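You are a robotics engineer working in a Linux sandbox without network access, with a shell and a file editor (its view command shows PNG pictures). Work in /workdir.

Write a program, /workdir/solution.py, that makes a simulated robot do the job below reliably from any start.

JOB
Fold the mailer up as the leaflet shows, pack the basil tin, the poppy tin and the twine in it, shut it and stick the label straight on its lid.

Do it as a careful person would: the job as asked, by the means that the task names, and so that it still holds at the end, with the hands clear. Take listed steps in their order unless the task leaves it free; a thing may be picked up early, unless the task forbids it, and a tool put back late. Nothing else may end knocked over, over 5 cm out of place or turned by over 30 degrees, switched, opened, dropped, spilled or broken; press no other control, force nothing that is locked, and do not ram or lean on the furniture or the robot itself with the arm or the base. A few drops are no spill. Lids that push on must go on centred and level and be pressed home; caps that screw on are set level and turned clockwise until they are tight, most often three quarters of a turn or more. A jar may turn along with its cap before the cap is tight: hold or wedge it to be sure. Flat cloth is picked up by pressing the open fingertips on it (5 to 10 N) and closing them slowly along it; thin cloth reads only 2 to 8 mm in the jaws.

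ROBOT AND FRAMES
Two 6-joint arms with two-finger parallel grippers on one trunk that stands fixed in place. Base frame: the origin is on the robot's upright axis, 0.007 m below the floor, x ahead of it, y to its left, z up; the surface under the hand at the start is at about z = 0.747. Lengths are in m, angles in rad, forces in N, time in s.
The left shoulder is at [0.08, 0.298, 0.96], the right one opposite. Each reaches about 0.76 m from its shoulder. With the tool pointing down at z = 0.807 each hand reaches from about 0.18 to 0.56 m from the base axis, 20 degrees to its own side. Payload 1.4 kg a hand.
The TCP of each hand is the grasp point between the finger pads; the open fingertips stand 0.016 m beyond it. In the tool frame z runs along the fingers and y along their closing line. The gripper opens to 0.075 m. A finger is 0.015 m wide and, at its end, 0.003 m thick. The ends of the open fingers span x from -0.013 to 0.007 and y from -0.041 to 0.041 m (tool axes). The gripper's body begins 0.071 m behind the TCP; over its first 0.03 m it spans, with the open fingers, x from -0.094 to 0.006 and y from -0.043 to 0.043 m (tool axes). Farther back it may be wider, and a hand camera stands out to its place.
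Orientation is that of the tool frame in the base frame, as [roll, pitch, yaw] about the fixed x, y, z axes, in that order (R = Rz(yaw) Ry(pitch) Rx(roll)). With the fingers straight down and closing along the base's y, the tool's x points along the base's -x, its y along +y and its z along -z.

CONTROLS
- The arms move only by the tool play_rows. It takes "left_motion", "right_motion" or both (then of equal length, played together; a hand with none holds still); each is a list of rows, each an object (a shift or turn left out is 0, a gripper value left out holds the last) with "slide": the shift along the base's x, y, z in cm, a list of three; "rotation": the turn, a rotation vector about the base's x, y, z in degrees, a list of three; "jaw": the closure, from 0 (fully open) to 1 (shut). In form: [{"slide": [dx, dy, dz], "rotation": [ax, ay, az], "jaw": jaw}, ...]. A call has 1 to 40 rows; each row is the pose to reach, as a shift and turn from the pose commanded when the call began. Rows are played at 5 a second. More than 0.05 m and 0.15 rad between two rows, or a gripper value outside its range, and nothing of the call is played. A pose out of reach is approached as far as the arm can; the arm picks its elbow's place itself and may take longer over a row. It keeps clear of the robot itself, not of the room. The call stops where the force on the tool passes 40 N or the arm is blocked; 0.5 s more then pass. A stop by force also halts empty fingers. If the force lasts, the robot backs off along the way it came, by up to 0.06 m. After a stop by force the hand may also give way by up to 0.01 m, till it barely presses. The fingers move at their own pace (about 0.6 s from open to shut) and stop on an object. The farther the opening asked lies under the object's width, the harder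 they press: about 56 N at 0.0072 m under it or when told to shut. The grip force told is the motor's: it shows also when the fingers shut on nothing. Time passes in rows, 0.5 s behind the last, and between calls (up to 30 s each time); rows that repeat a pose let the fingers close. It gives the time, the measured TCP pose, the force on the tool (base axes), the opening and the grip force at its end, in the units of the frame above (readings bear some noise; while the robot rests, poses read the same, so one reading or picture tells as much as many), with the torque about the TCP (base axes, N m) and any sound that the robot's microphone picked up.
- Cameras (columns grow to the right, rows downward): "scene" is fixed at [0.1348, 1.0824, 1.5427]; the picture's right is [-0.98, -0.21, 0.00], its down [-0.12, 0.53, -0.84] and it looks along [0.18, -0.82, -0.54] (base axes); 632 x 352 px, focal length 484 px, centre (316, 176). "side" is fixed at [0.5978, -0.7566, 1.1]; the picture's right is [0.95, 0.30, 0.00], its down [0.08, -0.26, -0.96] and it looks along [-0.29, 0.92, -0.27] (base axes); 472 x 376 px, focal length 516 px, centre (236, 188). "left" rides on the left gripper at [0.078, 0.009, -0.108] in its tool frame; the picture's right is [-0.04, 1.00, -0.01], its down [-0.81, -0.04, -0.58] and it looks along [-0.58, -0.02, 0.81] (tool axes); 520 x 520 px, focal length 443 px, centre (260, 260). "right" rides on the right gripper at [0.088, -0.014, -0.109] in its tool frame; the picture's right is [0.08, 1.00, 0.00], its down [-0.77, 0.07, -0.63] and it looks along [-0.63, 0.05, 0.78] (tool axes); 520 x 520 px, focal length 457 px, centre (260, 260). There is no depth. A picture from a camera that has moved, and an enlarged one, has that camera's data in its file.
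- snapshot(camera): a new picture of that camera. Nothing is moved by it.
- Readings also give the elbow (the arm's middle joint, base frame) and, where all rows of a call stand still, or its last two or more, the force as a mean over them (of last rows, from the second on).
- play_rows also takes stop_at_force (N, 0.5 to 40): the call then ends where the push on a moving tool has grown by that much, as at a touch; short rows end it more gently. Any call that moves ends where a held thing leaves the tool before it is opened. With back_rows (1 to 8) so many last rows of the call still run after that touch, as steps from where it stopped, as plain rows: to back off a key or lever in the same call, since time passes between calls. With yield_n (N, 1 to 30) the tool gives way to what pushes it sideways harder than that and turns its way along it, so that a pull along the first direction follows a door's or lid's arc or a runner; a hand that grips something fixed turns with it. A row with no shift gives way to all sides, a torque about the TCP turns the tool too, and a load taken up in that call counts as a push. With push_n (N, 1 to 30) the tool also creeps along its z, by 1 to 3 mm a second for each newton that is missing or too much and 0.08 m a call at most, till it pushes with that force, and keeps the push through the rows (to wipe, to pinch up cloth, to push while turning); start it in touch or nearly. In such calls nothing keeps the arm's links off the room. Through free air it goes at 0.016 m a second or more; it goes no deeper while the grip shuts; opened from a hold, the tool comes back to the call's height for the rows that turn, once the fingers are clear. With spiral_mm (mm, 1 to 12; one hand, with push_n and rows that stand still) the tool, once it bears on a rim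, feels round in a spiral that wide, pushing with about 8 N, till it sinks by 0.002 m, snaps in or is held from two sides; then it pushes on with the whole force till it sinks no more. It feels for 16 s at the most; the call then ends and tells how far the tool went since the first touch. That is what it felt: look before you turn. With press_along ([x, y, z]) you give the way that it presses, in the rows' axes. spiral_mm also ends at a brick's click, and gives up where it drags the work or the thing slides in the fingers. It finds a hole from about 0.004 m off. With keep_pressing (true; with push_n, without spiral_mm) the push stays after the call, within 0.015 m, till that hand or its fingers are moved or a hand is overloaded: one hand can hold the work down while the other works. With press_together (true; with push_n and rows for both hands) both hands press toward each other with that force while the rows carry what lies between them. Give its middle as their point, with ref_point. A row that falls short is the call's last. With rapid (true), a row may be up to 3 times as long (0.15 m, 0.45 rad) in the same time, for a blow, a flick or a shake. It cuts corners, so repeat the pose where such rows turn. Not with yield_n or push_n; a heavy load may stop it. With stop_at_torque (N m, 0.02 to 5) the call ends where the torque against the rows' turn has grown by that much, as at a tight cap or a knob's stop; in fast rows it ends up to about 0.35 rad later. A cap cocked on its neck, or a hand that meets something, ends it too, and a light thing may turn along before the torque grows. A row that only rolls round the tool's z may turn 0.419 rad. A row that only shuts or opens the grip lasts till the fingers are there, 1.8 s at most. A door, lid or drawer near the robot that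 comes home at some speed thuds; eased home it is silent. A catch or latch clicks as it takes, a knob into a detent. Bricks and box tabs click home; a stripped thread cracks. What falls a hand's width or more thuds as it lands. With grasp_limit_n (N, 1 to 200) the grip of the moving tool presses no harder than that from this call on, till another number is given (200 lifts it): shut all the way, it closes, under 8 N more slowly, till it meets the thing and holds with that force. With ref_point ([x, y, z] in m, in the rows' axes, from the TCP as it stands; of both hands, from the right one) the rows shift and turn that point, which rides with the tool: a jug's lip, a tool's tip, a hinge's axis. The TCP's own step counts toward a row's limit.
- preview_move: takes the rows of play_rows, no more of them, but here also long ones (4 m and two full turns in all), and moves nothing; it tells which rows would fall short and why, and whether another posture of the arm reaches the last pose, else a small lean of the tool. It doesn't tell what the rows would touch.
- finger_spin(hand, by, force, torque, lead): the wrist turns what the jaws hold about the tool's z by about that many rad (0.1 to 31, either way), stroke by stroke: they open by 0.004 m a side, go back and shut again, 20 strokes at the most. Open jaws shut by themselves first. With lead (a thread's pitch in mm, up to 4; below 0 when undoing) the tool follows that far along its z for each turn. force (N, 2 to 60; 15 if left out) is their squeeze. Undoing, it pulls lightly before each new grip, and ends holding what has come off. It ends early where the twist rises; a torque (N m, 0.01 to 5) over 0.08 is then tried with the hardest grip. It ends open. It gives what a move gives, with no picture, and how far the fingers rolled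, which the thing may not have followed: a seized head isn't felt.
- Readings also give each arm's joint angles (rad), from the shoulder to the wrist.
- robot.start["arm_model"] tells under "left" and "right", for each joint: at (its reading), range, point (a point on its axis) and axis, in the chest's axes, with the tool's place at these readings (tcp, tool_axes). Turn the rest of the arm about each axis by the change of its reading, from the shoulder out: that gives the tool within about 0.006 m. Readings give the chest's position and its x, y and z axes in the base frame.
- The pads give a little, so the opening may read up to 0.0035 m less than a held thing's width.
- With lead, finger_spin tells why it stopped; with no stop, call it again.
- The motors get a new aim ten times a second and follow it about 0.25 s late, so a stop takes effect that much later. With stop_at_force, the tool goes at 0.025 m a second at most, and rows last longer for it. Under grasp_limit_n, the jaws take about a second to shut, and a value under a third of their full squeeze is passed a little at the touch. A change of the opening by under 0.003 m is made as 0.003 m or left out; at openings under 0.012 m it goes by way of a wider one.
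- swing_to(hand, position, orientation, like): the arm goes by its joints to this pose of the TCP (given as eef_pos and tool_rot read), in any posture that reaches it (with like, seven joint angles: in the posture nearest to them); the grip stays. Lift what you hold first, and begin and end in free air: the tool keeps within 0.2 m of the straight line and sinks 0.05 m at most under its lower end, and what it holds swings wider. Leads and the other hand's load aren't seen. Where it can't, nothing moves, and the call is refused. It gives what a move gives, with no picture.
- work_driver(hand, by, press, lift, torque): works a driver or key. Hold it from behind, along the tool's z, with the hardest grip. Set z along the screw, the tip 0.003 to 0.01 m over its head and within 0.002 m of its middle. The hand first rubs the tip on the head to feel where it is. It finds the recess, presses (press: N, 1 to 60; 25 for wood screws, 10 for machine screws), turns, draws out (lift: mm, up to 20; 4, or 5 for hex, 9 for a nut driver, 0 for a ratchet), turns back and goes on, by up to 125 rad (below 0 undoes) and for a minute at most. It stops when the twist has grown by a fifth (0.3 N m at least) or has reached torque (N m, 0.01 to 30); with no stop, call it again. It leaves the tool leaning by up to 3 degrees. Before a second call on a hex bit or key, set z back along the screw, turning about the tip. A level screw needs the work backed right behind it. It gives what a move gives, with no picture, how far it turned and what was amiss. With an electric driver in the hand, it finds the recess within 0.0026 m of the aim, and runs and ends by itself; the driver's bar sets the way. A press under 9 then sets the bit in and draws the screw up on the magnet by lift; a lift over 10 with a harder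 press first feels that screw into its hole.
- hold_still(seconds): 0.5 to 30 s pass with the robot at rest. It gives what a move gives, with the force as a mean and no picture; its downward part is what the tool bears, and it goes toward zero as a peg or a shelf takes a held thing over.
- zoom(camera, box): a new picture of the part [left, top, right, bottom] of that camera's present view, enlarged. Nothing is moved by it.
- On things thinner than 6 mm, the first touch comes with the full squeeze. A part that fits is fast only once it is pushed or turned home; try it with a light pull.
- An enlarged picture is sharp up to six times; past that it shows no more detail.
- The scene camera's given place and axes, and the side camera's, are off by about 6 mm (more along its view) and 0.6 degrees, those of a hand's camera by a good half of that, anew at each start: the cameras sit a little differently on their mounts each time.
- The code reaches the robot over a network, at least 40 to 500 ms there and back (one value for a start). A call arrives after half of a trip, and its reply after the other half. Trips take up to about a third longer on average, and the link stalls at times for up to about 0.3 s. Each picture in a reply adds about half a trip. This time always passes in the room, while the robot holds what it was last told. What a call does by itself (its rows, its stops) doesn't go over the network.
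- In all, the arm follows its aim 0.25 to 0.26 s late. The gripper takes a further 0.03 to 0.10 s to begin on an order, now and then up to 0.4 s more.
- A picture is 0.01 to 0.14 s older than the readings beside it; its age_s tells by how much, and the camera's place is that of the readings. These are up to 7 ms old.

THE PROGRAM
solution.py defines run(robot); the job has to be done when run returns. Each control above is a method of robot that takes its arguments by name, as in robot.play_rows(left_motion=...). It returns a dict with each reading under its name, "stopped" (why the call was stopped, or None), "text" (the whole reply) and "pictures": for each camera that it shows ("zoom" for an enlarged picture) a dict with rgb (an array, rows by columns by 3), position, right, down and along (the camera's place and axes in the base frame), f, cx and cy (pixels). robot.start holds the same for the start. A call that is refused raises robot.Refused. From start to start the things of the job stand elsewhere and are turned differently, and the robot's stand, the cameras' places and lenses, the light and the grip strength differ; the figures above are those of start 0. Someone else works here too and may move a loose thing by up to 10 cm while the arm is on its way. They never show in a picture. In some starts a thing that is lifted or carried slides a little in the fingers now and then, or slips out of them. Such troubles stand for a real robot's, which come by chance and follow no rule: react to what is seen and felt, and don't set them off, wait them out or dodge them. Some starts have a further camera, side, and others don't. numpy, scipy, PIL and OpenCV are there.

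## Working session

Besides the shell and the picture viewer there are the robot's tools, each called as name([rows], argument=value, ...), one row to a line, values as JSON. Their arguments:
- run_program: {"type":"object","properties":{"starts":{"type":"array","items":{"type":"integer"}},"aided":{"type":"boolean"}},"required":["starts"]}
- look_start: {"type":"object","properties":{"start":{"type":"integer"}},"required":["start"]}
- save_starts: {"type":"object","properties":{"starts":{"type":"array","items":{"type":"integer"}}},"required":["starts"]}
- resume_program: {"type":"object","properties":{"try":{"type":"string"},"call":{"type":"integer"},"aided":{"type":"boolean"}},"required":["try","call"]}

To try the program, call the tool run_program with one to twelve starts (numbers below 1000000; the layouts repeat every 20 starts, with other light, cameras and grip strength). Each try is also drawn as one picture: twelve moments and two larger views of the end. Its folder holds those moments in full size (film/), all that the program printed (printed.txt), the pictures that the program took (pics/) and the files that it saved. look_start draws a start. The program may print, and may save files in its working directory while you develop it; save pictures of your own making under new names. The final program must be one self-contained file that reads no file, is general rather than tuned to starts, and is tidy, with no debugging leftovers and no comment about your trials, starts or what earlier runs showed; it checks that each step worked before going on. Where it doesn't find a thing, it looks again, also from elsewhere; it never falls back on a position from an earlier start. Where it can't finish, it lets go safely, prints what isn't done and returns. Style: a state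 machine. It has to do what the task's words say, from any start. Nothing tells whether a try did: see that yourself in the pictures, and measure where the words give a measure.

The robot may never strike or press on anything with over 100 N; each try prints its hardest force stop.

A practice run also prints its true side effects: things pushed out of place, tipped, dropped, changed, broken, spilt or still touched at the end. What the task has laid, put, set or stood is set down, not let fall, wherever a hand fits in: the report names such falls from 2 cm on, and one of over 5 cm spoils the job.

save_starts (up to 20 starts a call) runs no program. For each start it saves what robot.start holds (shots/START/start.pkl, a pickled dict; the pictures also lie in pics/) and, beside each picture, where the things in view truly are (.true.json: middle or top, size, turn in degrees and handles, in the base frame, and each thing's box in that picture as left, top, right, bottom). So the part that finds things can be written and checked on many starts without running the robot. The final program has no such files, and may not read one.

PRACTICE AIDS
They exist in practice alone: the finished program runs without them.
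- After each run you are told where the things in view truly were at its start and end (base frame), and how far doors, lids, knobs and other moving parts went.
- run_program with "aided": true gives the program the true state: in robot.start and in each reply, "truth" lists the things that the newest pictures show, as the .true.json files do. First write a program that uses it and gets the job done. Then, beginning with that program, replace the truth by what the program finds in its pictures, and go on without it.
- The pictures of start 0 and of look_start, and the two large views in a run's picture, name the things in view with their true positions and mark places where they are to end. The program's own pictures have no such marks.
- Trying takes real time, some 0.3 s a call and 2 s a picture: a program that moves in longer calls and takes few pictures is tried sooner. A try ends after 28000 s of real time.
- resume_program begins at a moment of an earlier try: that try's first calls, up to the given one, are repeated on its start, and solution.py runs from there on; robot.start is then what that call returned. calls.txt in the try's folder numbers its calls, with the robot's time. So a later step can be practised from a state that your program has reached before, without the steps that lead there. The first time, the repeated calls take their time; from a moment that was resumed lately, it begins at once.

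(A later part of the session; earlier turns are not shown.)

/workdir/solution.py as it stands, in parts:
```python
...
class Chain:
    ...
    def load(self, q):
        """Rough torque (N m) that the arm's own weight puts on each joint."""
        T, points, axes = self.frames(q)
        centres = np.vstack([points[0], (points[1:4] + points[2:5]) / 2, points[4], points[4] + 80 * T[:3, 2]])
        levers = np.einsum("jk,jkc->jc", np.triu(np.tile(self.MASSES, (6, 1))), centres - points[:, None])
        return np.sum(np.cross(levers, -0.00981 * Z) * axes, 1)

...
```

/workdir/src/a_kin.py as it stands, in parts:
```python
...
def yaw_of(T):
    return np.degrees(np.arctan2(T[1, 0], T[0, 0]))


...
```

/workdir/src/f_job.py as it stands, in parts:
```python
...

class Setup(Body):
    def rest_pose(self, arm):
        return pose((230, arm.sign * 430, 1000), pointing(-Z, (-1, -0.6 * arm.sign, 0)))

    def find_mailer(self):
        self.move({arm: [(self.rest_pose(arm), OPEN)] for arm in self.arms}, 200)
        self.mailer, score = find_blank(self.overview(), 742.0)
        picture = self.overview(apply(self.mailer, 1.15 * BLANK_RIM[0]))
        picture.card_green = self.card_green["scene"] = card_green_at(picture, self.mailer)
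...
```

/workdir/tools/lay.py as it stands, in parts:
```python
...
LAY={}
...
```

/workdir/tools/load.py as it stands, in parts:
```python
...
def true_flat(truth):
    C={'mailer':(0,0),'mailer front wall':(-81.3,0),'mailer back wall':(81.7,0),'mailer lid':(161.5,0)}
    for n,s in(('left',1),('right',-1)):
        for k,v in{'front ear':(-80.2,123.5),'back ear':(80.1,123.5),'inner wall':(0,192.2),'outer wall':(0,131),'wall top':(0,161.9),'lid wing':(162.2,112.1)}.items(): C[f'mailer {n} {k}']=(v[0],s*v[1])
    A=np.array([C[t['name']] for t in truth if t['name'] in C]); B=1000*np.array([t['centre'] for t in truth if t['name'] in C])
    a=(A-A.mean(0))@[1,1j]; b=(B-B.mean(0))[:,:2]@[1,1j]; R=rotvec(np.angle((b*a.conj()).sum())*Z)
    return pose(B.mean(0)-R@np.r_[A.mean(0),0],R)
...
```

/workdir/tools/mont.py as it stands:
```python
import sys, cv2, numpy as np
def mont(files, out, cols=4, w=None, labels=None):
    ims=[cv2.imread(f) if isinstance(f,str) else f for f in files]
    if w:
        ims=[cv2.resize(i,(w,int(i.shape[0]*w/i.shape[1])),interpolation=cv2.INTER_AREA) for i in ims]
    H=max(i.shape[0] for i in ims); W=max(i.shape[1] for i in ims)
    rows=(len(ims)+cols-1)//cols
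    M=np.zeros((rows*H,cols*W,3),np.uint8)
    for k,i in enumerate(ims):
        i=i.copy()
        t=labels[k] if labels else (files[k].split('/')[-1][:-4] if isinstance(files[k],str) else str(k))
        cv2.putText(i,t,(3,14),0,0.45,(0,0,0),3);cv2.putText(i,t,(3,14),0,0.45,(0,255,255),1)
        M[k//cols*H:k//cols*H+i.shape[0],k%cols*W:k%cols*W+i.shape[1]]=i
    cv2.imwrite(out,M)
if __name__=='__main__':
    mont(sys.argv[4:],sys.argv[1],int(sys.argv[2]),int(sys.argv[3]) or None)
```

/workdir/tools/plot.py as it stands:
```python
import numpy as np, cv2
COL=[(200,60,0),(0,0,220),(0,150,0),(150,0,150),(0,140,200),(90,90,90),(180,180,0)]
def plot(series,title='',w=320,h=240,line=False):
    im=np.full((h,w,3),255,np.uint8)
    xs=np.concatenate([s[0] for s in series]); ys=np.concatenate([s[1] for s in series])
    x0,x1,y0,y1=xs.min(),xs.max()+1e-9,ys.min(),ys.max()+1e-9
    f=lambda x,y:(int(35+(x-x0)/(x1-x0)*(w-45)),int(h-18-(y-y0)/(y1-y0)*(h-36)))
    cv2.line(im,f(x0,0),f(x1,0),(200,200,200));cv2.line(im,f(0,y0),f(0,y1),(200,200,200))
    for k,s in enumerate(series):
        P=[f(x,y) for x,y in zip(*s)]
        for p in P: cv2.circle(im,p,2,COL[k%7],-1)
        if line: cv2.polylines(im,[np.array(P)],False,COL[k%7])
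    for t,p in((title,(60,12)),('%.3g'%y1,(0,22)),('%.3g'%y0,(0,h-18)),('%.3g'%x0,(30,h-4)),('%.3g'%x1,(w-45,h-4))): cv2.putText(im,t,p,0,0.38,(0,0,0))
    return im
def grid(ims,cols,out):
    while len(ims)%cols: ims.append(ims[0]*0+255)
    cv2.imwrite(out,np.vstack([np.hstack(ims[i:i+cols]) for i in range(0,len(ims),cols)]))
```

```bash
cd /workdir && for f in e7 e8 e9 e10 e11 e12 e13 e14 e15; do echo "#### $f"; cat old/v2/exp/$f.py; done; ls old/exp1; cat tools/lay.py; cat tools/load.py; cat tools/att.py
```

```text
#### e7
STATE='/workdir/runs/046_start11/state_moved.pkl'
def steps(job):
    L,R=job.arms; VIEW[:]='scene',(0,20,40),330
    job.release(L,60); job.move({L:[job.site(L)((0,200,90),SIDEWAYS)],R:[job.site(R)((0,70,80),lean(0,27,Y),30)]},150)
    job.fold_ears(L); job.survey(); job.clamp_ears(L); job.release(R,70); job.survey(); save(job,'clamped')
    VIEW[:]='side',(0,-110,50),260
    job.roll_side(R); job.survey(); save(job,'side'); print(job.heard)
#### e8
STATE='/workdir/runs/048_start11/state_ears.pkl'
def steps(job):
    L,R=job.arms; VIEW[:]='side',(0,-40,100),420
    job.take_lid(L); job.release(R,50); job.survey(); save(job,'clamped')
    VIEW[:]='side',(0,-110,50),260
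    job.roll_side(R); job.survey(); save(job,'side'); print(job.heard)
#### e9
STATE='/workdir/runs/049_start11/state_clamped.pkl'
def steps(job):
    L,R=job.arms; tr=Job.trace; Job.trace=lambda *a:None
    job.roll_side(R); Job.trace=tr; VIEW[:]='left',(0,-95,20),125; job.survey(); save(job,'rolled')
    s=job.site(R); A=lean(34,0,-X); mv=lambda *p,v=30,**k: job.move({R:list(p)},v,**k)
    T=lambda t: job.trace(t+' gap %.1f grip %.1f'%(R.gap,0 if DRY else job.reply['right_grip_force']))
    mv(s((0,99,30),A,17)+(0*Z,),17.,grasp_limit_n=5); T('a')
    mv(13.,13.,13.); T('b')
    mv(0.,0.,0.,0.); T('c')
    mv(s((0,100,12),A,0)+(-6*Z,),-10*Z); T('d')
    mv(0*Z,30.); T('e')
    print(job.heard)
#### e10
STATE='/workdir/runs/052_start11/state_rolled.pkl'
def steps(job):
    L,R=job.arms; VIEW[:]='left',(0,-95,20),125
    s=job.site(R); A=lean(34,0,-X); mv=lambda *p,v=30,**k: job.move({R:list(p)},v,**k)
    def T(t): job.trace(t+' gap %.1f grip %.1f'%(R.gap,0 if DRY else job.reply['right_grip_force']))
    mv(s((0,100,11),A,19)+(-4*Z,),grasp_limit_n=200); T('a')
    mv(10.,10.,10.,10.); T('c')
    mv(30.,0*Z); B=lean(10,15,Y); mv(s((-20,100,85),A,30),s((-10,110,85),B,40),s((0,100,68),B,40),v=80); job.settle(R); T('e'); save(job,'caught')
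    VIEW[:]='side',(0,-100,40),150
    mv(s((0,100,60),B,40),-10*Z); T('pressed'); mv(-20*Z); T('pressed'); mv(0*Z,s((-20,130,90),B,40)); T('off'); job.survey(); save(job,'side')
    print(job.heard)
#### e11
STATE='/workdir/runs/058_start11/state_rolled.pkl'
def steps(job):
    L,R=job.arms; VIEW[:]='right',(0,95,20),130; Job.trace=lambda *a:None
    job.click_side(L); job.survey(); job.leave_lid(R); job.move({a:[job.rest_pose(a)] for a in job.arms},150); VIEW[:]='scene',(0,0,90),330; job.survey(); VIEW[0]='side'; job.survey(); save(job,'tray'); print(job.heard)
#### e12
STATE='/workdir/runs/059_start11/state_tray.pkl'
def steps(job):
    L,R=job.arms; VIEW[:]='side',(20,0,110),300; tr=Job.trace; Job.trace=lambda *a:None
    job.grip_lid(L); job.fold_wing(R); job.leave_wing(R); job.leave_lid(L); job.survey()
    job.grip_lid(R); l=job.site(L); job.move({L:[l((0,200,200),lean(10,45,-X))]},150); job.fold_wing(L)
    job.move({L:[l((51,62,110),WING_FORK['left'],0),0.,0.,-6*Z]},grasp_limit_n=40); job.folds['left wing']=172
    job.move({R:[0*Z,30.,job.lid_grip(R,89,85)+(30.,)]},100); job.survey(); save(job,'wings'); Job.trace=tr
    job.fold_flap(R); job.leave_wing(L); job.trace('free'); save(job,'flap'); VIEW[1:]=(0,0,80),260
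    job.shut_lid(R); job.survey(); save(job,'shut')
#### e13
STATE='/workdir/runs/062_start11/state_flap.pkl'
def steps(job):
    L,R=job.arms; VIEW[:]='side',(0,0,70),240
    job.shut_lid(R); job.move({a:[job.rest_pose(a)] for a in job.arms},150); job.note(job.robot.hold_still(seconds=10)); VIEW[0]='scene'; job.survey(); save(job,'shut'); print(job.heard)
#### e14
STATE='/workdir/runs/063_start11/state_shut.pkl'
def thing(job,n): return [t for t in job.robot.truth if t['name']==n][0]
def steps(job):
    L,R=job.arms
    job.overview(); t=thing(job,'label'); print(t); B=job.tie@pose(1000*np.array(t['centre']),rot(Z,t['yaw']+90)); job.label=B
    G=lambda x,z,tilt=32: B@pose((x,0,z),rot(Y,tilt)@pointing(X,-Y))
    job.move({R:[B@pose((-40,0,110),pointing((.3,0,-1),-X))]},150); job.look(R)
    job.move({R:[(G(-70,80),40.),(G(-70,15),40.)]},120); job.settle(R); job.look(R)
    def S(tag):
        job.robot.zoom(camera='right',box=[110,130,410,430]); l=[t for t in job.robot.truth if t['name']=='label']
        print(tag,(inv(B)@R.tip)[:3,3],R.gap,R.force,l and (apply(inv(B)@job.tie,1000*np.array(l[0]['centre'])),l[0]['yaw'],l[0]['tilt'],l[0]['size']))
    job.move({R:[(G(-50,1),24.),(G(-31,1),24.)]},40); job.settle(R); S('at')
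    job.move({R:[12.,6.,0.,0.,0.]},grasp_limit_n=40); S('shut'); save(job,'pinched')
    for x,z in((-30,8),(-27,20),(-20,35),(-15,55),(-15,90)):
        job.move({R:[G(x,z)]},20); S(z)
    job.overview(apply(B,[(-100,-100,-50),(100,100,150),(-100,100,-50),(100,-100,150)])); save(job,'label')
#### e15
STATE='/workdir/runs/064_start11/state_label.pkl'
def steps(job):
    L,R=job.arms; job.folds.update(lid=92,flap=88)
    B=job.mailer@pose((1.5,-17,54.8))
    G=lambda x,z,tilt=32: B@pose((x,0,z),rot(Y,tilt)@pointing(X,-Y))
    def S(tag):
        if DRY: return
        peek(job,'side',(0,-17,65),150); l=[t for t in job.robot.truth if t['name']=='label']
        print(tag,(inv(B)@R.tip)[:3,3],(inv(B)@L.tip)[:3,3],R.force,l and (apply(inv(B)@job.tie,1000*np.array(l[0]['centre'])),{k:v for k,v in l[0].items() if k not in('name','centre','size','box')}))
    job.move({R:[G(-14,100),G(-14,55)]},150); job.settle(R); S('over')
    for x,z in((-14,41),(-21,26),(-26,10)):
        job.move({R:[G(x,z)]},20); job.settle(R); S(z)
    save(job,'laid')
    l=Site(B,L); A=lean(0,35,Y)
    job.move({L:[l((18,60,90),A,30),l((18,0,15),A,30)]},150); job.move({L:[l((18,0,3),A,30),-10*Z]},30); S('pressed')
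    job.move({R:[8.,8.]}); S('opened')
    for x,z in((-33,10),(-42,12),(-60,25)):
        job.move({R:[G(x,z)]},20); S(x)
    job.move({R:[G(-60,100)@pose((80,0,0))]},100); job.release(L,10); S('free')
    for y in(-18,18):
        job.move({L:[l((0,y,10),A,60),l((0,y,3),A,60),-12*Z,0*Z,l((0,y,10),A,60)]},60); S('dab')
    job.move({L:[l((0,60,90),A,30)]},150); S('end')
    if not DRY: job.look(L); job.move({a:[job.rest_pose(a)] for a in job.arms},150); VIEW[:]='scene',(0,0,50),260; job.survey()
dev.py
e1.py
e10.py
e11.py
e12.py
e13.py
e2.py
e3.py
e4.py
e5.py
e6.py
e7.py
e8.py
e9.py
lib.py
import json,glob
LAY={}
for s in range(20):
    o={}
    for f in glob.glob(f'/workdir/shots/{s}/pics/*.true.json'):
        for t in json.load(open(f))['things']: o[t['name']]=t
    LAY[s]=o
def lab(s): t=LAY[s]['label']; return pose(1000*np.array(t['centre']),rot(Z,t['yaw']+90))
import glob,sys,pickle,json,os
sys.path.insert(0,'/workdir/tools')
for f in sorted(glob.glob('/workdir/src/*.py')): exec(compile(open(f).read(),f,'exec'))
from plot import plot,grid
from mont import mont
np.set_printoptions(precision=2,suppress=True,linewidth=200)
def rd(r,h): return pose(np.array(r[h+'_eef_pos'])*1000,Rotation.from_euler('xyz',r[h+'_tool_rot']).as_matrix())
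TN={'front wall':'front','back wall':'back','lid':'lid'}
for s in('left','right'): TN.update({s+' front ear':s+' front ear',s+' back ear':s+' back ear',s+' outer wall':s+' outer',s+' wall top':s+' top',s+' inner wall':s+' inner',s+' lid wing':s+' wing'})
def true_flat(truth):
    C={'mailer':(0,0),'mailer front wall':(-81.3,0),'mailer back wall':(81.7,0),'mailer lid':(161.5,0)}
    for n,s in(('left',1),('right',-1)):
        for k,v in{'front ear':(-80.2,123.5),'back ear':(80.1,123.5),'inner wall':(0,192.2),'outer wall':(0,131),'wall top':(0,161.9),'lid wing':(162.2,112.1)}.items(): C[f'mailer {n} {k}']=(v[0],s*v[1])
    A=np.array([C[t['name']] for t in truth if t['name'] in C]); B=1000*np.array([t['centre'] for t in truth if t['name'] in C])
    a=(A-A.mean(0))@[1,1j]; b=(B-B.mean(0))[:,:2]@[1,1j]; R=rotvec(np.angle((b*a.conj()).sum())*Z)
    return pose(B.mean(0)-R@np.r_[A.mean(0),0],R)
def loadpic(f):
    p=json.load(open(f[:-4]+'.json')); p['rgb']=cv2.imread(f)[:,:,::-1].copy(); return Picture(p)
import sys,itertools
exec(open('/workdir/solution.py').read())
class N: pass
job=dry(restore(N(),STATE)); job.folds={n:job.folds.get(n,0) for n in PANELS}; L,R=job.arms; Z0=job.mailer[2,3]
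def score(arm,w,folds,skip):
    T,gap=w[:2]; q=arm.joints_for(T)
    if q is None: return -99,'reach'
    c=clearance(job.mailer,folds,T,gap,skip,arm) or {'floor':(99,'')}; n=min(c,key=c.get); p,r=balls(arm,q,gap)
    o=job.other(arm); b,rb=balls(o,o.q,o.gap)
    return min((c[n][0],abbr(n)+c[n][1]),(arm.chain.margin(q)*80,'joint'),((np.maximum(p[:,0]-160,p[:,2]-845)-r).min()/1.5,'slab'),((p[:,2]-r)[r>0].min()-Z0,'table'),((np.linalg.norm(p[:,None]-b,axis=2)-r[:,None]-rb).min()/2.5,'hands'))
def search(tag,f,A,I,B,top=5):
    res=sorted(((f(lean(a,i,bearing(b))),a,i,b) for a in A for i in I for b in B),reverse=True)
    print(tag,' | '.join(f'{a},{i},{b}: {s[0]:.0f} {s[1]}' for s,a,i,b in res[:top]))
```

```bash
cd /workdir && ls runs | tail -70 | tr '\n' ' '; ls runs/036_start11; tail -30 runs/036_start11/solution.py 2>/dev/null; cat runs/036_start11/printed.txt | head -60; python3 -c "
import json;d=json.load(open('shots/11/pics/000_scene.true.json'));print(json.dumps(d)[:3500])"
```

```text
003_start3 004_start3 005_start0 006_start1 006_start10 006_start14 007_start14 008_start14 009_start14 010_start14 011_start14 012_start14 013_start14 014_start14 015_start14 016_start14 017_start1 017_start11 017_start18 017_start5 018_start14 019_start14 020_start11 021_start11 022_start11 023_start11 024_start11 025_start11 026_start11 027_start11 028_start11 029_start11 030_start11 031_start11 032_start11 033_start11 034_start11 035_start11 036_start11 037_start11 038_start11 039_start11 040_start11 041_start11 042_start11 043_start11 044_start11 045_start11 046_start11 047_start11 048_start11 049_start11 050_start11 051_start11 052_start11 053_start11 054_start11 055_start11 056_start11 057_start11 058_start11 059_start11 060_start11 061_start11 062_start11 063_start11 064_start11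 065_start11 calls.txt
film
film.png
pics
printed.txt
solution.py
state_pried.pkl
            f=0.018*CREASE[panel.replace('left ','')]*max(0,a-max(rest,0.56*(a-12)))/r
            f=f+extra*min(1,f/0.5)
            path.append(site(apply(T,P),attitude(a) if callable(attitude) else attitude,gap,finger)+site.force(*(T[:3,:3]@(f*Z-(along(a) if callable(along) else along)*out)+plus)))
        job.move({arm:path},30); rest=max(rest,0.56*(a-12))
        n=site.force(*T[:3,2])[0]; d=arm.short()@n/(n@arm.give()@n); extra=np.clip(extra+d,-1,limit)
        if S: S('%s %d f%.1f%+.1f'%(panel,a1,f,d))
    return extra
FAR=lean(0,35,Y)
def drag(job,goal):
    at=lambda M,a,z: Site(M,a)((0,188,z),FAR,75)
    job.move({a:[at(job.mailer,a,2),-3*Z] for a in job.arms},40)
    job.move({a:[at(goal,a,2)+(3*unit((at(goal,a,2)[0]-a.goal)[:3,3]+1e-6)-3*Z,)] for a in job.arms},40)
    job.move({a:[-3*Z] for a in job.arms},40)
STATE='/workdir/runs/030_start11/state_landed.pkl'
def steps(job):
    R,L=job.arms; r,l=sites(job); mv=job.move; y=28; hold=lean(0,35,-X)
    S=lambda t: see(job,t,'side',(-70,-y,35),200)
    mv({L:[0*Z]+[l((-115,y,20),lean(10,0,Y),40,-X)]*2,R:[0*Z,r((80,50,30),FAR,75),r((42,20,20),hold)]},200)
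    mv({R:[r((42,20,3),hold),-24*Z]},30)
    for push,A in ((14,(5,10)),(10,(7,14,21,28,35,42))):
        off=0*Z; pry=lambda p,t=10: l(p+off,lean(t,0,Y),40,-X); rel=lambda: -job.mailer[:3,:3].T@L.short()
        mv({L:[pry((-114,y,15))+(0*Z,)]},100); mv({L:[pry((-113,y,0)),-2*Z]},30); off=off+rel()*Z
        mv({L:[pry((-108.7,y,0))+l.force(push,0,-2)],R:[r.force(-0.4*push,0,-24)]},40); off=off+rel()*X
        mv({L:[l.force(push,0,0)]},20)
        for a in A:
            mv({L:[pry(swung('front',a,(-108.7,y,0)),10-0.5*a)+l.force(*rot(Y,a)@(push,0,min(4,a/3)))]},20); S(a); print('      ',rel())
            if rel()[0]>10: break
        mv({L:[0*Z,pry((-118,y,15))],R:[-24*Z]*2},60); S('off'); r,l=sites(job)
        if job.folds.get('front',0)>4: break
    save(job,'pried')
5 [77] d [ 8.  0. -0.] 3.1  F=5 | l[28 25 -6]F[ 7  2 24] r[-87 -27  11]F[-15  -4   0]
       [ 8.5 -3.7  1.3]
10 [79] d [-0.  0.  0.] -0.0  F=10 | l[28 25 -6]F[ 6  2 25] r[-85 -27  14]F[-16  -4  -1]
       [ 8.9 -3.5  1.3]
off [81] d [ 0. -0.  0.] 0.0  F=-0 | l[36 24 -1]F[-3  2 28] r[-108  -23   20]F[ 2  3 -1]
7 [87] d [ 0. -0. -0.] 0.1  F=6 | l[29 24 -3]F[ 7  1 27] r[-87 -27  11]F[-13  -3   0]
       [ 0.3  0.7 -0.2]
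14 [89] d [ 0. -0.  1.] 0.1 tilt[1] F=12 | l[29 24 -4]F[ 7  1 28] r[-86 -27  15]F[-14  -4  -2]
       [ 0.6  0.7 -0.8]
21 [91] d [-0.  0.  0.] -0.0 tilt[1] F=14 B=1 | l[29 24 -4]F[ 6  1 27] r[-84 -27  17]F[-14  -3  -1]
       [-0.5  0.4 -3.8]
28 [93] d [ 1. -0. -0.] 0.2 tilt[1] F=17 | l[29 24 -4]F[ 7  0 26] r[-84 -27  19]F[-14  -4   0]
       [-1.8  0.2 -7.2]
35 [95] d [ 0. -0.  0.] 0.2 tilt[1] F=22 | l[29 24 -4]F[ 8  1 24] r[-82 -27  21]F[-15  -3  -1]
       [-2.9 -0.1 -9.2]
42 [97] d [-0. -0. -1.] -0.0  F=34 | l[29 24 -3]F[ 6  0 26] r[-77 -27  27]F[-15  -4   2]
       [-2.7 -0.3 -8.2]
off [99] d [ 0. -0.  0.] 0.1  F=12 | l[36 23 -1]F[-3  3 26] r[-105  -30   19]F[ 2  2 -1]
SAVED pried call 99 t 193.5
{"time_s": 0.0, "things": [{"name": "mailer", "centre": [0.361, -0.058, 0.743], "size": [0.206, 0.108, 0.003], "yaw": -74.0, "tilt": 0, "foot_top_z": [0.741, 0.744], "box": [329, 190, 374, 247]}, {"name": "basil tin", "centre": [0.692, 0.145, 0.751], "size": [0.05, 0.05, 0.019], "yaw": -6.0, "tilt": 0, "foot_top_z": [0.741, 0.761], "box": [211, 242, 230, 261]}, {"name": "mailer inside", "top": [0.365, -0.057, 0.744], "size": [0.162, 0.081], "yaw": -74.0}, {"name": "poppy tin", "centre": [0.63, 0.215, 0.751], "size": [0.05, 0.05, 0.019], "yaw": 133.0, "tilt": 0, "foot_top_z": [0.741, 0.761], "box": [222, 268, 242, 288]}, {"name": "twine", "centre": [0.678, 0.315, 0.751], "size": [0.041, 0.041, 0.019], "yaw": 63.0, "tilt": 0, "foot_top_z": [0.741, 0.76], "box": [190, 301, 209, 320]}, {"name": "label", "centre": [0.569, -0.436, 0.816], "size": [0.06, 0.085, 0.0], "yaw": -69.0, "tilt": 0, "foot_top_z": [0.816, 0.817], "box": [297, 107, 323, 119]}, {"name": "mailer right outer wall", "centre": [0.398, -0.184, 0.743], "moves": "turns", "axis": [-0.96, -0.28, 0.0], "pivot": [0.39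, -0.158, 0.743], "now": -0.0, "shut_open": [90.0, 0.0], "box": [326, 177, 362, 192]}, {"name": "mailer right front ear", "centre": [0.319, -0.2, 0.743], "handles": [[0.328, -0.216, 0.743]], "moves": "turns", "axis": [-0.96, -0.28, 0.0], "pivot": [0.31, -0.177, 0.743], "now": -0.0, "shut_open": [90.0, 0.0], "box": [361, 179, 378, 191]}, {"name": "mailer right wall top", "centre": [0.406, -0.214, 0.743], "moves": "turns", "axis": [-0.96, -0.28, 0.0], "pivot": [0.405, -0.21, 0.743], "now": 0.0, "shut_open": [90.0, 0.0], "box": [327, 176, 358, 179]}, {"name": "mailer right inner wall", "centre": [0.415, -0.243, 0.743], "handles": [[0.42, -0.261, 0.743]], "moves": "turns", "axis": [-0.96, -0.28, 0.0], "pivot": [0.407, -0.217, 0.743], "now": 0.0, "shut_open": [90.0, 0.0], "box": [327, 164, 358, 178]}, {"name": "mailer front wall", "centre": [0.283, -0.081, 0.743], "moves": "turns", "axis": [-0.28, 0.96, 0.0], "pivot": [0.309, -0.074, 0.743], "now": -0.0, "shut_open": [90.0, 0.0], "box": [362, 190, 392, 244]}, {"name": "mailer right back ear", "centre": [0.472, -0.154, 0.743], "handles": [[0.474, -0.173, 0.743]], "moves": "turns", "axis": [-0.96, -0.28, 0.0], "pivot": [0.468, -0.131, 0.743], "now": 0.0, "shut_open": [90.0, 0.0], "box": [312, 181, 328, 193]}, {"name": "mailer back wall", "centre": [0.439, -0.035, 0.743], "moves": "turns", "axis": [0.28, -0.96, 0.0], "pivot": [0.413, -0.043, 0.743], "now": -0.0, "shut_open": [90.0, 0.0], "box": [311, 192, 335, 247]}, {"name": "mailer right lid wing", "centre": [0.548, -0.12, 0.743], "handles": [[0.564, -0.134, 0.743]], "moves": "turns", "axis": [-0.96, -0.28, 0.0], "pivot": [0.54, -0.102, 0.743], "now": 0.0, "shut_open": [90.0, 0.0], "box": [280, 185, 310, 197]}, {"name": "mailer lid", "centre": [0.516, -0.013, 0.743], "moves":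 "turns", "axis": [0.28, -0.96, 0.0], "pivot": [0.465, -0.028, 0.743], "now": -0.0, "shut_open": [90.0, 0.0], "box": [278, 195, 316, 247]}, {"name": "mailer left front ear", "centre": [0.249, 0.037, 0.743], "handles": [[0.248, 0.056, 0.743]], "moves": "turns", "axis": [0.96, 0.28, 0.0], "pivot": [0.254, 0.014, 0.743], "now": -0.0, "shut_open": [90.0, 0.0], "box": [374, 242, 393, 259]}]}
```

```bash
cd /workdir && cat tools/layouts.py; cat tools/mont.py; python3 tools/mont.py v/a.png 4 480 $(for s in $(seq 0 19); do echo shots/$s/pics/000_scene.png; done)
```

```text
exec(open('/workdir/tools/load.py').read())
def things(s):
    o={}
    for f in glob.glob(f'/workdir/shots/{s}/pics/*.true.json'):
        for t in json.load(open(f))['things']: o[t['name']]=t
    return o
if __name__=='__main__':
  ims=[]
  for s in range(20):
    T=things(s); M=true_flat(list(T.values())); p=loadpic(f'/workdir/shots/{s}/pics/000_scene.png')
    ys,xs=np.meshgrid(np.arange(650,-650,-3.25),np.arange(900,50,-3.25))
    im=sample(p.rgb,p.project(np.stack([xs,ys,xs*0+M[2,3]],-1)))[:,:,::-1].copy()
    px=lambda P:np.int32(np.stack([(650-P[...,1])/3.25,(900-P[...,0])/3.25],-1))
    for n,t in T.items():
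        c=1000*np.array(t.get('centre',t.get('top',[0,0,0])))
        if n in('basil tin','poppy tin','twine'): cv2.circle(im,px(c).tolist(),7,(0,255,255),1)
        if n=='label':
            Lb=pose(c,rot(Z,t['yaw']+90)); cv2.polylines(im,[px(apply(Lb,[(-20,-60,0),(100,-60,0),(100,60,0),(-20,60,0)]))],True,(0,0,255),2)
    for v in px(apply(pose((370,0,0)),BLANK_RIM[0][::6])): cv2.circle(im,v.tolist(),0,(255,255,255))
    for y in(300,-300): cv2.circle(im,px(vec(60,y)).tolist(),8,(255,0,0),2)
    ims.append(im); print(s,M[:3,3].round(),[n for n in T if not n.startswith('mailer')])
  mont(ims,'/workdir/v/a.png',4,None,[str(s) for s in range(20)])
import sys, cv2, numpy as np
def mont(files, out, cols=4, w=None, labels=None):
    ims=[cv2.imread(f) if isinstance(f,str) else f for f in files]
    if w:
        ims=[cv2.resize(i,(w,int(i.shape[0]*w/i.shape[1])),interpolation=cv2.INTER_AREA) for i in ims]
    H=max(i.shape[0] for i in ims); W=max(i.shape[1] for i in ims)
    rows=(len(ims)+cols-1)//cols
    M=np.zeros((rows*H,cols*W,3),np.uint8)
    for k,i in enumerate(ims):
        i=i.copy()
        t=labels[k] if labels else (files[k].split('/')[-1][:-4] if isinstance(files[k],str) else str(k))
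        cv2.putText(i,t,(3,14),0,0.45,(0,0,0),3);cv2.putText(i,t,(3,14),0,0.45,(0,255,255),1)
        M[k//cols*H:k//cols*H+i.shape[0],k%cols*W:k%cols*W+i.shape[1]]=i
    cv2.imwrite(out,M)
if __name__=='__main__':
    mont(sys.argv[4:],sys.argv[1],int(sys.argv[2]),int(sys.argv[3]) or None)
```

View /workdir/v/a.png

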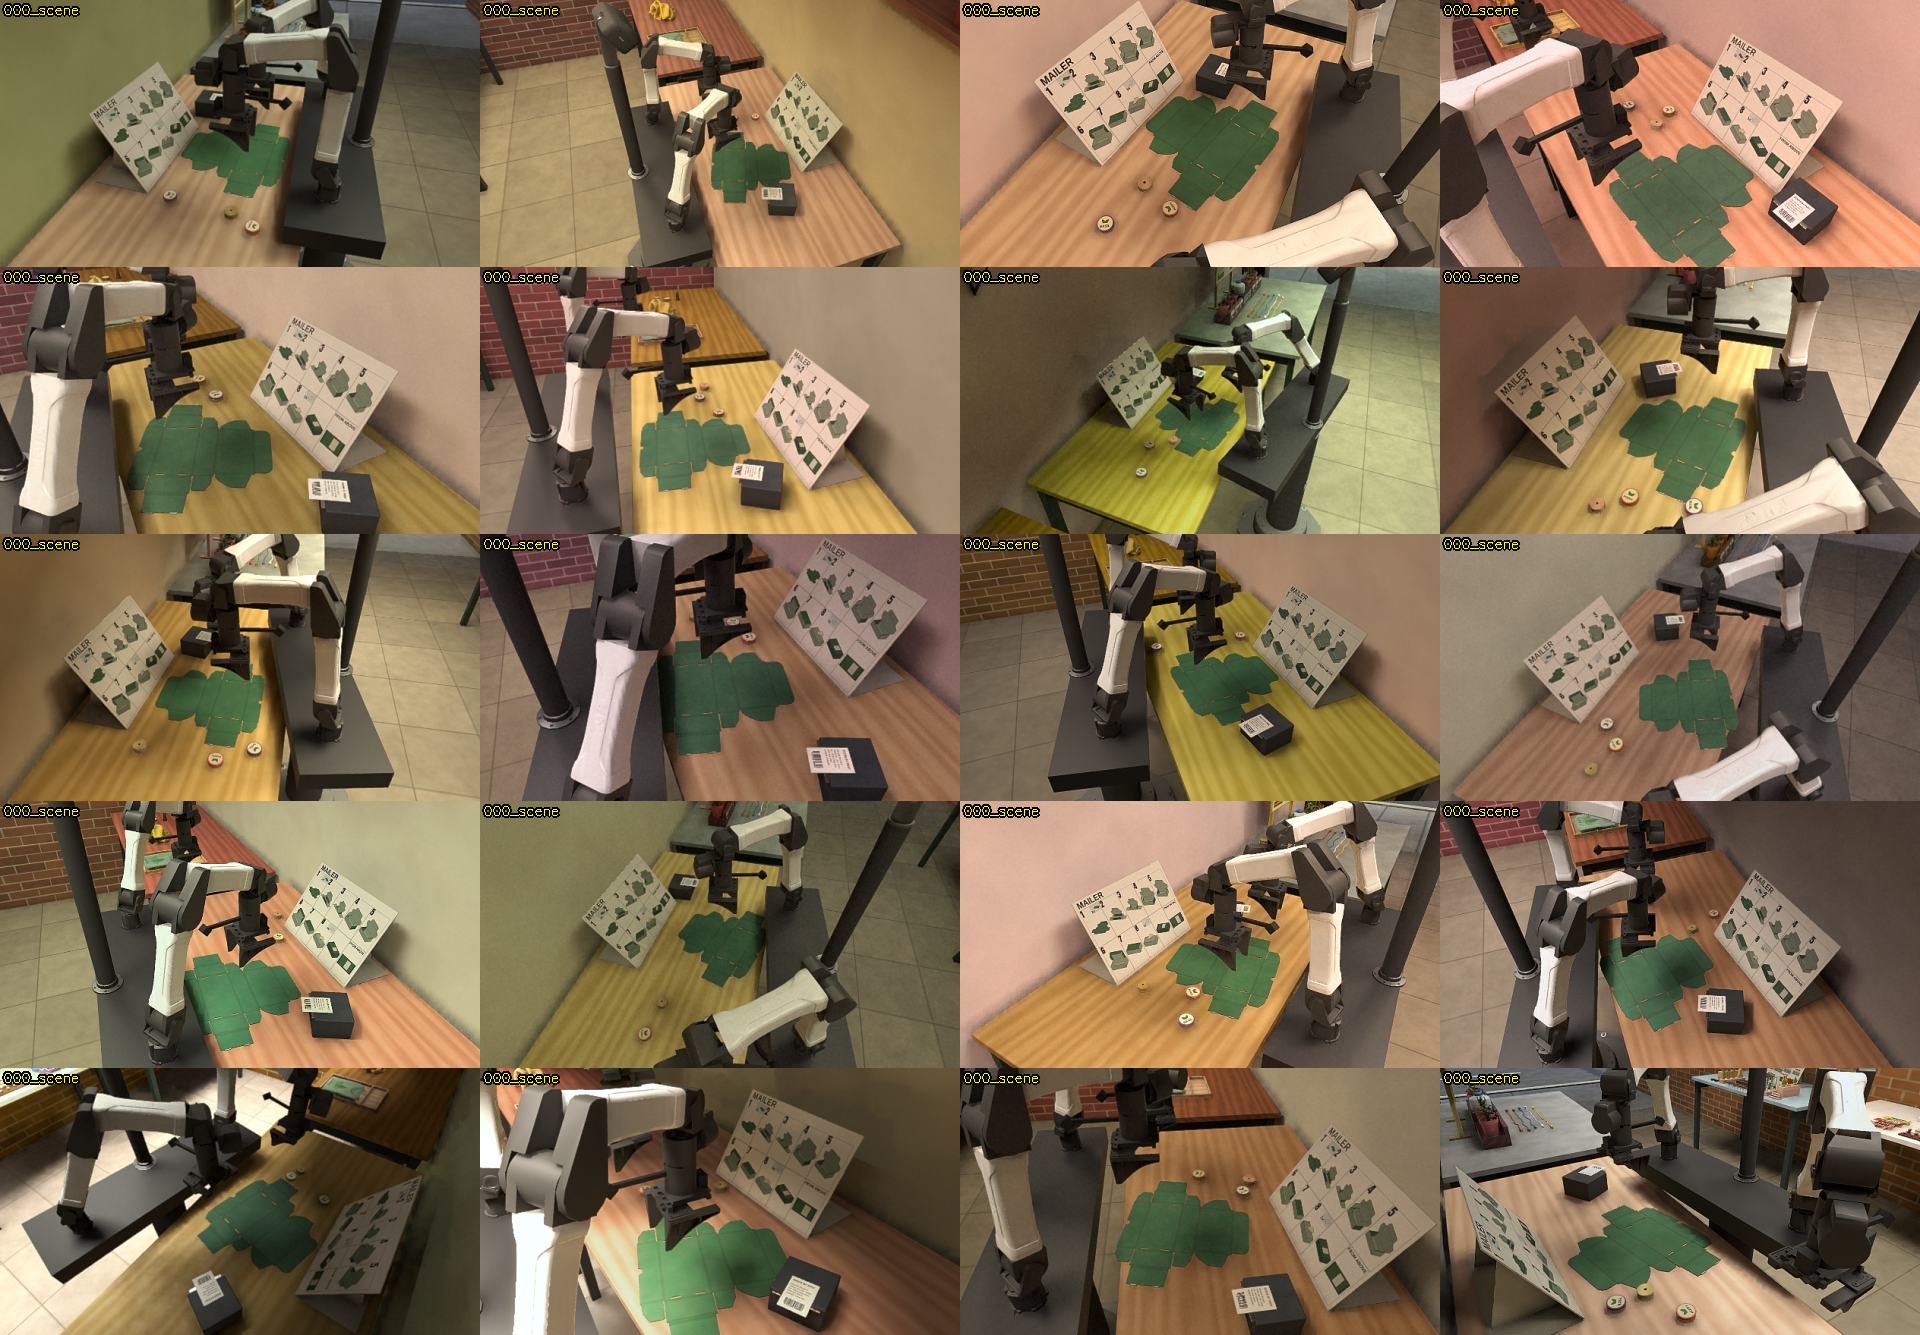

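```bash
cd /workdir && sed -i 's/^class Setup(Body)/class Setup(Workplace)/' src/f_job.py && python3 - <<'E'
exec(open('/workdir/tools/load.py').read())
exec(open('/workdir/tools/lay.py').read())
for s in range(20):
    T=LAY[s]; M=true_flat(list(T.values()))
    g=lambda n: (1000*np.array(T[n]['centre'][:2])).round().astype(int).tolist() if n in T else None
    print(s,M[:3,3].round().astype(int),round(yaw_of(M)),'B',g('basil tin'),'P',g('poppy tin'),'T',g('twine'),'L',g('label'),T['label']['yaw']+90 if 'label' in T else None)
E
python3 tools/layouts.py >/dev/null
```

```text
0 [306  13 749] -5 B [525, 293] P [252, 364] T [325, 318] L [506, -265] -1.0
1 [393  17 745] -17 B [491, 324] P [601, 297] T [254, 337] L [474, -239] -19.0
2 [374 -75 751] -19 B [609, 255] P [466, 165] T [560, 115] L [435, -329] -7.0
3 [ 465 -160  736] 3 B [578, 253] P [679, 151] T [607, 117] L [678, -401] 3.0
4 [316  78 742] -20 B [489, 293] P [461, 413] T [321, 371] L [594, -246] -25.0
5 [347 -17 740] -8 B [513, 257] P [556, 124] T [555, 344] L [518, -299] -28.0
6 [388 162 747] 4 B [440, 577] P [520, 435] T [451, 350] L [636, -93] 6.0
7 [ 330 -185  741] -21 B [343, 53] P [516, 36] T [598, 68] L [463, -467] 20.0
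8 [330  18 738] -11 B [263, 258] P [381, 295] T [615, 238] L [423, -281] -22.0
9 [257 149 744] -4 B [422, 430] P [454, 338] T [303, 492] L [492, -186] -11.0
10 [388  16 733] 15 B [210, 276] P [580, 314] T [401, 288] L [481, -292] 24.0
11 [361 -58 743] 16 B [692, 145] P [630, 215] T [678, 315] L [569, -436] 21.0
12 [280 -38 741] -4 B [480, 193] P [599, 181] T [672, 340] L [513, -249] -24.0
13 [ 290 -156  741] -23 B [364, 215] P [584, 275] T [550, 153] L [545, -482] -5.0
14 [384  48 733] 9 B [427, 345] P [471, 236] T [628, 292] L [534, -232] 19.0
15 [300  15 736] 21 B [363, 410] P [622, 295] T [519, 220] L [516, -175] -12.0
16 [346 180 742] -4 B [514, 418] P [342, 429] T [350, 486] L [477, -143] -16.0
17 [401 -10 748] -19 B [497, 281] P [445, 327] T [657, 223] L [535, -274] 27.0
18 [336  -6 745] -15 B [616, 107] P [483, 222] T [652, 163] L [520, -342] -1.0
19 [303 -35 744] 9 B [541, 153] P [426, 274] T [466, 162] L [311, -448] 25.0
```

View /workdir/v/a.png

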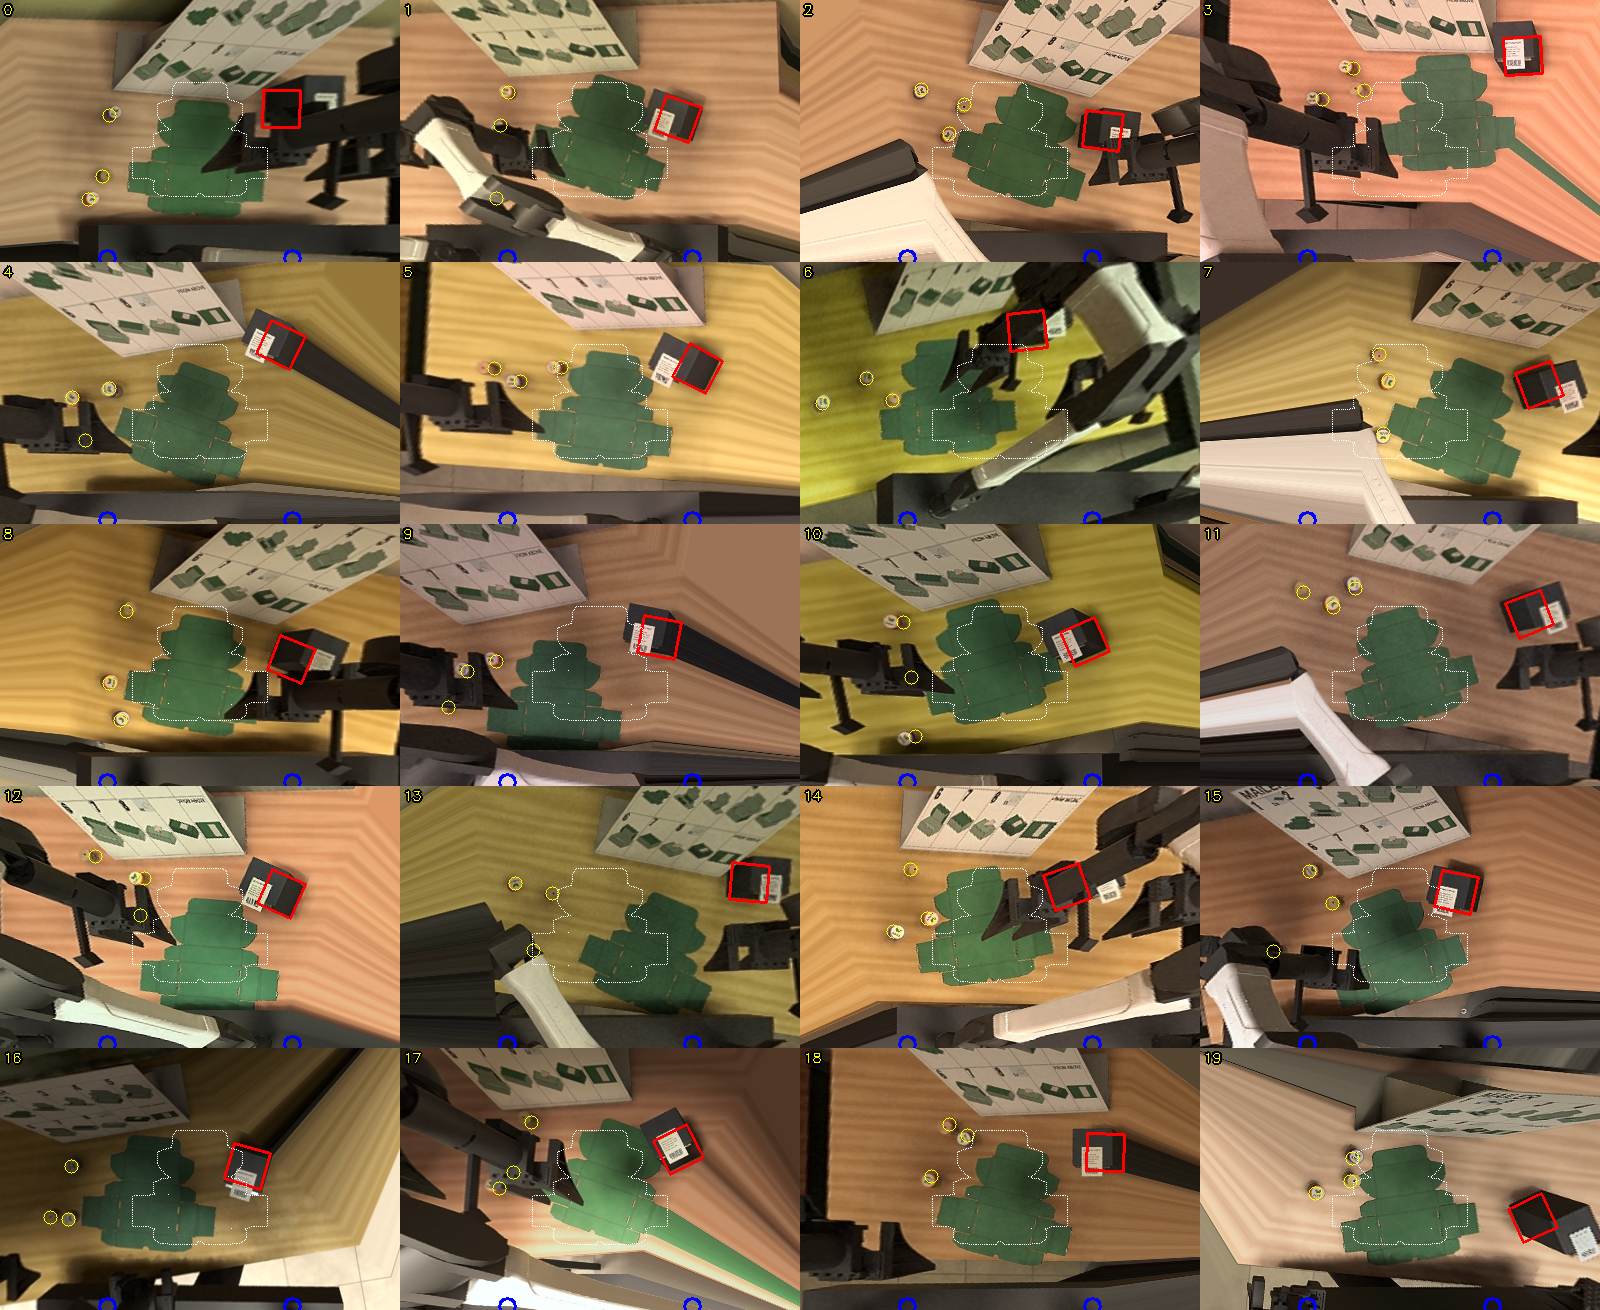

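```bash
cd /workdir && ls runs/065_start11/pics | head -8; tail -5 runs/065_start11/calls.txt | cut -c1-200; cat runs/021_start11/printed.txt | cut -c1-220 | head -20; for r in 038 041 043 048 049 058 059; do echo "== $r"; cut -c1-150 runs/${r}_start11/printed.txt | grep -E "survey|SAVED"; done; tail -8 runs/058_start11/solution.py
```

```text
506_zoom.json
506_zoom.png
512_zoom.json
512_zoom.png
515_zoom.json
515_zoom.png
520_zoom.json
520_zoom.png
467 906.0 s play_rows
468 906.4 s zoom
469 907.1 s snapshot
470 912.2 s play_rows
471 912.6 s zoom
scene 0.4801347255706787 0.8126721763085399 295 [ -6.6 -25.3   2.9   0.   -0.    0.3   0.    0.    0.   -0. ] 0.20648744559318075
press [9] d [-0.  0.  0.] 0.0   | l[  8 125   2]F[1 2 5] r[   9 -124    1]F[-1  0  6]
dragged [11] d [-1. 60. -0.] -12.8   | l[ 14 137   1]F[ 2 -3  0] r[   0 -118    1]F[ 4 -2  3]
[ -7.8  18.8 -29.1  22.6  17.2 -15.2]
[ -7.9  15.  -19.9  14.4  17.  -15.3]
scene 0.4692309498786926 0.8906752411575563 277 [-5.   0.8  1.8  0.  -0.   0.1  0.1  0.   0.  -0. ] 0.22332675378121075
[[  1.   -0.1   0.  349.9]
 [  0.1   1.    0.   -9.5]
 [  0.    0.    1.  743.8]
 [  0.    0.    0.    1. ]]
1.7 0.8 0.8 1.7 2.8 0.8 0.5 2.1 1.7 1.7 1.0 0.3 1.0 2.6 2.5 0.3 2.2 1.5 1.9 6.6 SAVED cal call 60 t 126.8
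== 038
survey [122] d [ 2. -1. -0.] 0.9   | l[27 48 86]F[ 0  0 -2] r[-64 -36  87]F[ 0 -1 -2]
survey [127] d [18. -2.  0.] 1.2   | l[ -9 189  92]F[ 0  0 -2] r[ -15 -186   92]F[ 0 -1 -2]
SAVED front call 127 t 240.4
== 041
survey [176] d [-9.  7.  0.] -0.9   | l[ 11 182  86]F[ 0 -1 -2] r[ 102 -175   86]F[-3  1  1]
SAVED back call 176 t 335.9
== 043
survey [204] d [-0. -0. -0.] -0.2   | l[-4 63  3]F[ 0  1 21] r[ -13 -169   64]F[ 0  1 -2]
SAVED ears call 204 t 394.2
survey [213] d [ 0. -0. -0.] -0.0  RI=-1 RT=-1 RO=2 | l[-3 62  4]F[-2 -1 21] r[  -2 -210   51]F[ 3  1 -1]
survey [234] d [ 1. -0.  0.] 0.2   | l[-4 63  4]F[ 0  2 21] r[-23 -97  87]F[ 1 -1 -1]
SAVED side call 234 t 444.9
== 048
survey [232] d [ 0. -0. -0.] -0.0  LFE=84 LBE=82 | l[-18 171  61]F[-1 -1 -3] r[ -4 -43   5]F[-1 -3 23]
survey [241] d [-0. -0.  0.] -0.0   | l[-89  92  97]F[ 0  1 -2] r[ -3 -42   5]F[-2 -2 22]
SAVED ears call 241 t 477.2
survey [249] d [-1.  0.  0.] 0.6   | l[ 89  41 161]F[ 7  2 10] r[ -4 -41   6]F[ 0  0 11]
SAVED clamped call 249 t 493.2
survey [251] d [ -9. -12.  12.] 0.6 tilt[4] RT=4 RI=2 RO=-5 Fl=3 RFE=58 RBE=68 L=1 B=83 | l[ 63  39 171]F[ 3 -2  1] r[  -6 -156   -5]F[ 0 -3  3]
== 049
survey [253] d [0. 0. 0.] 0.0   | l[ 56  49 150]F[ 0  2 10] r[   4 -223   54]F[ 0 -1 -2]
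SAVED clamped call 253 t 502.2
survey [280] d [-5.  8. -0.] 1.3  RI=72 RT=34 RFE=85 RW=65 RO=58 RBE=86 | l[ 65  49 148]F[1 2 9] r[ -19 -105   88]F[ 0  0 -2]
SAVED side call 280 t 547.1
== 058
SAVED rolled call 318 t 624.6
survey [348] d [ 6. -1. -0.] -0.5   |
SAVED tray call 348 t 684.5
== 059
survey [333] d [-1. -6. -1.] -0.5  LT=80 LI=99 | l[-17 153 104]F[ 3 -3  0] r[ 57 -49 146]F[2 0 4]
survey [336] d [8. 2. 0.] -0.3   |
survey [337] d [0. 0. 0.] 0.0   |
SAVED tray call 337 t 664.3
    if not hasattr(job,'tie'): tie(job)
    job.folds={n:job.folds.get(n,0) for n in PANELS}
    try: steps(job)
    except (Trouble,robot.Refused) as e: print('TROUBLE',e); job.survey()
STATE='/workdir/runs/057_start11/state_held.pkl'
def steps(job):
    L,R=job.arms; VIEW[:]='scene',(0,60,50),330
    job.roll_side(L,87); save(job,'rolled'); job.click_side(L); job.leave_lid(R); job.move({a:[job.rest_pose(a)] for a in job.arms},150); job.survey(); save(job,'tray'); print(job.heard)
```

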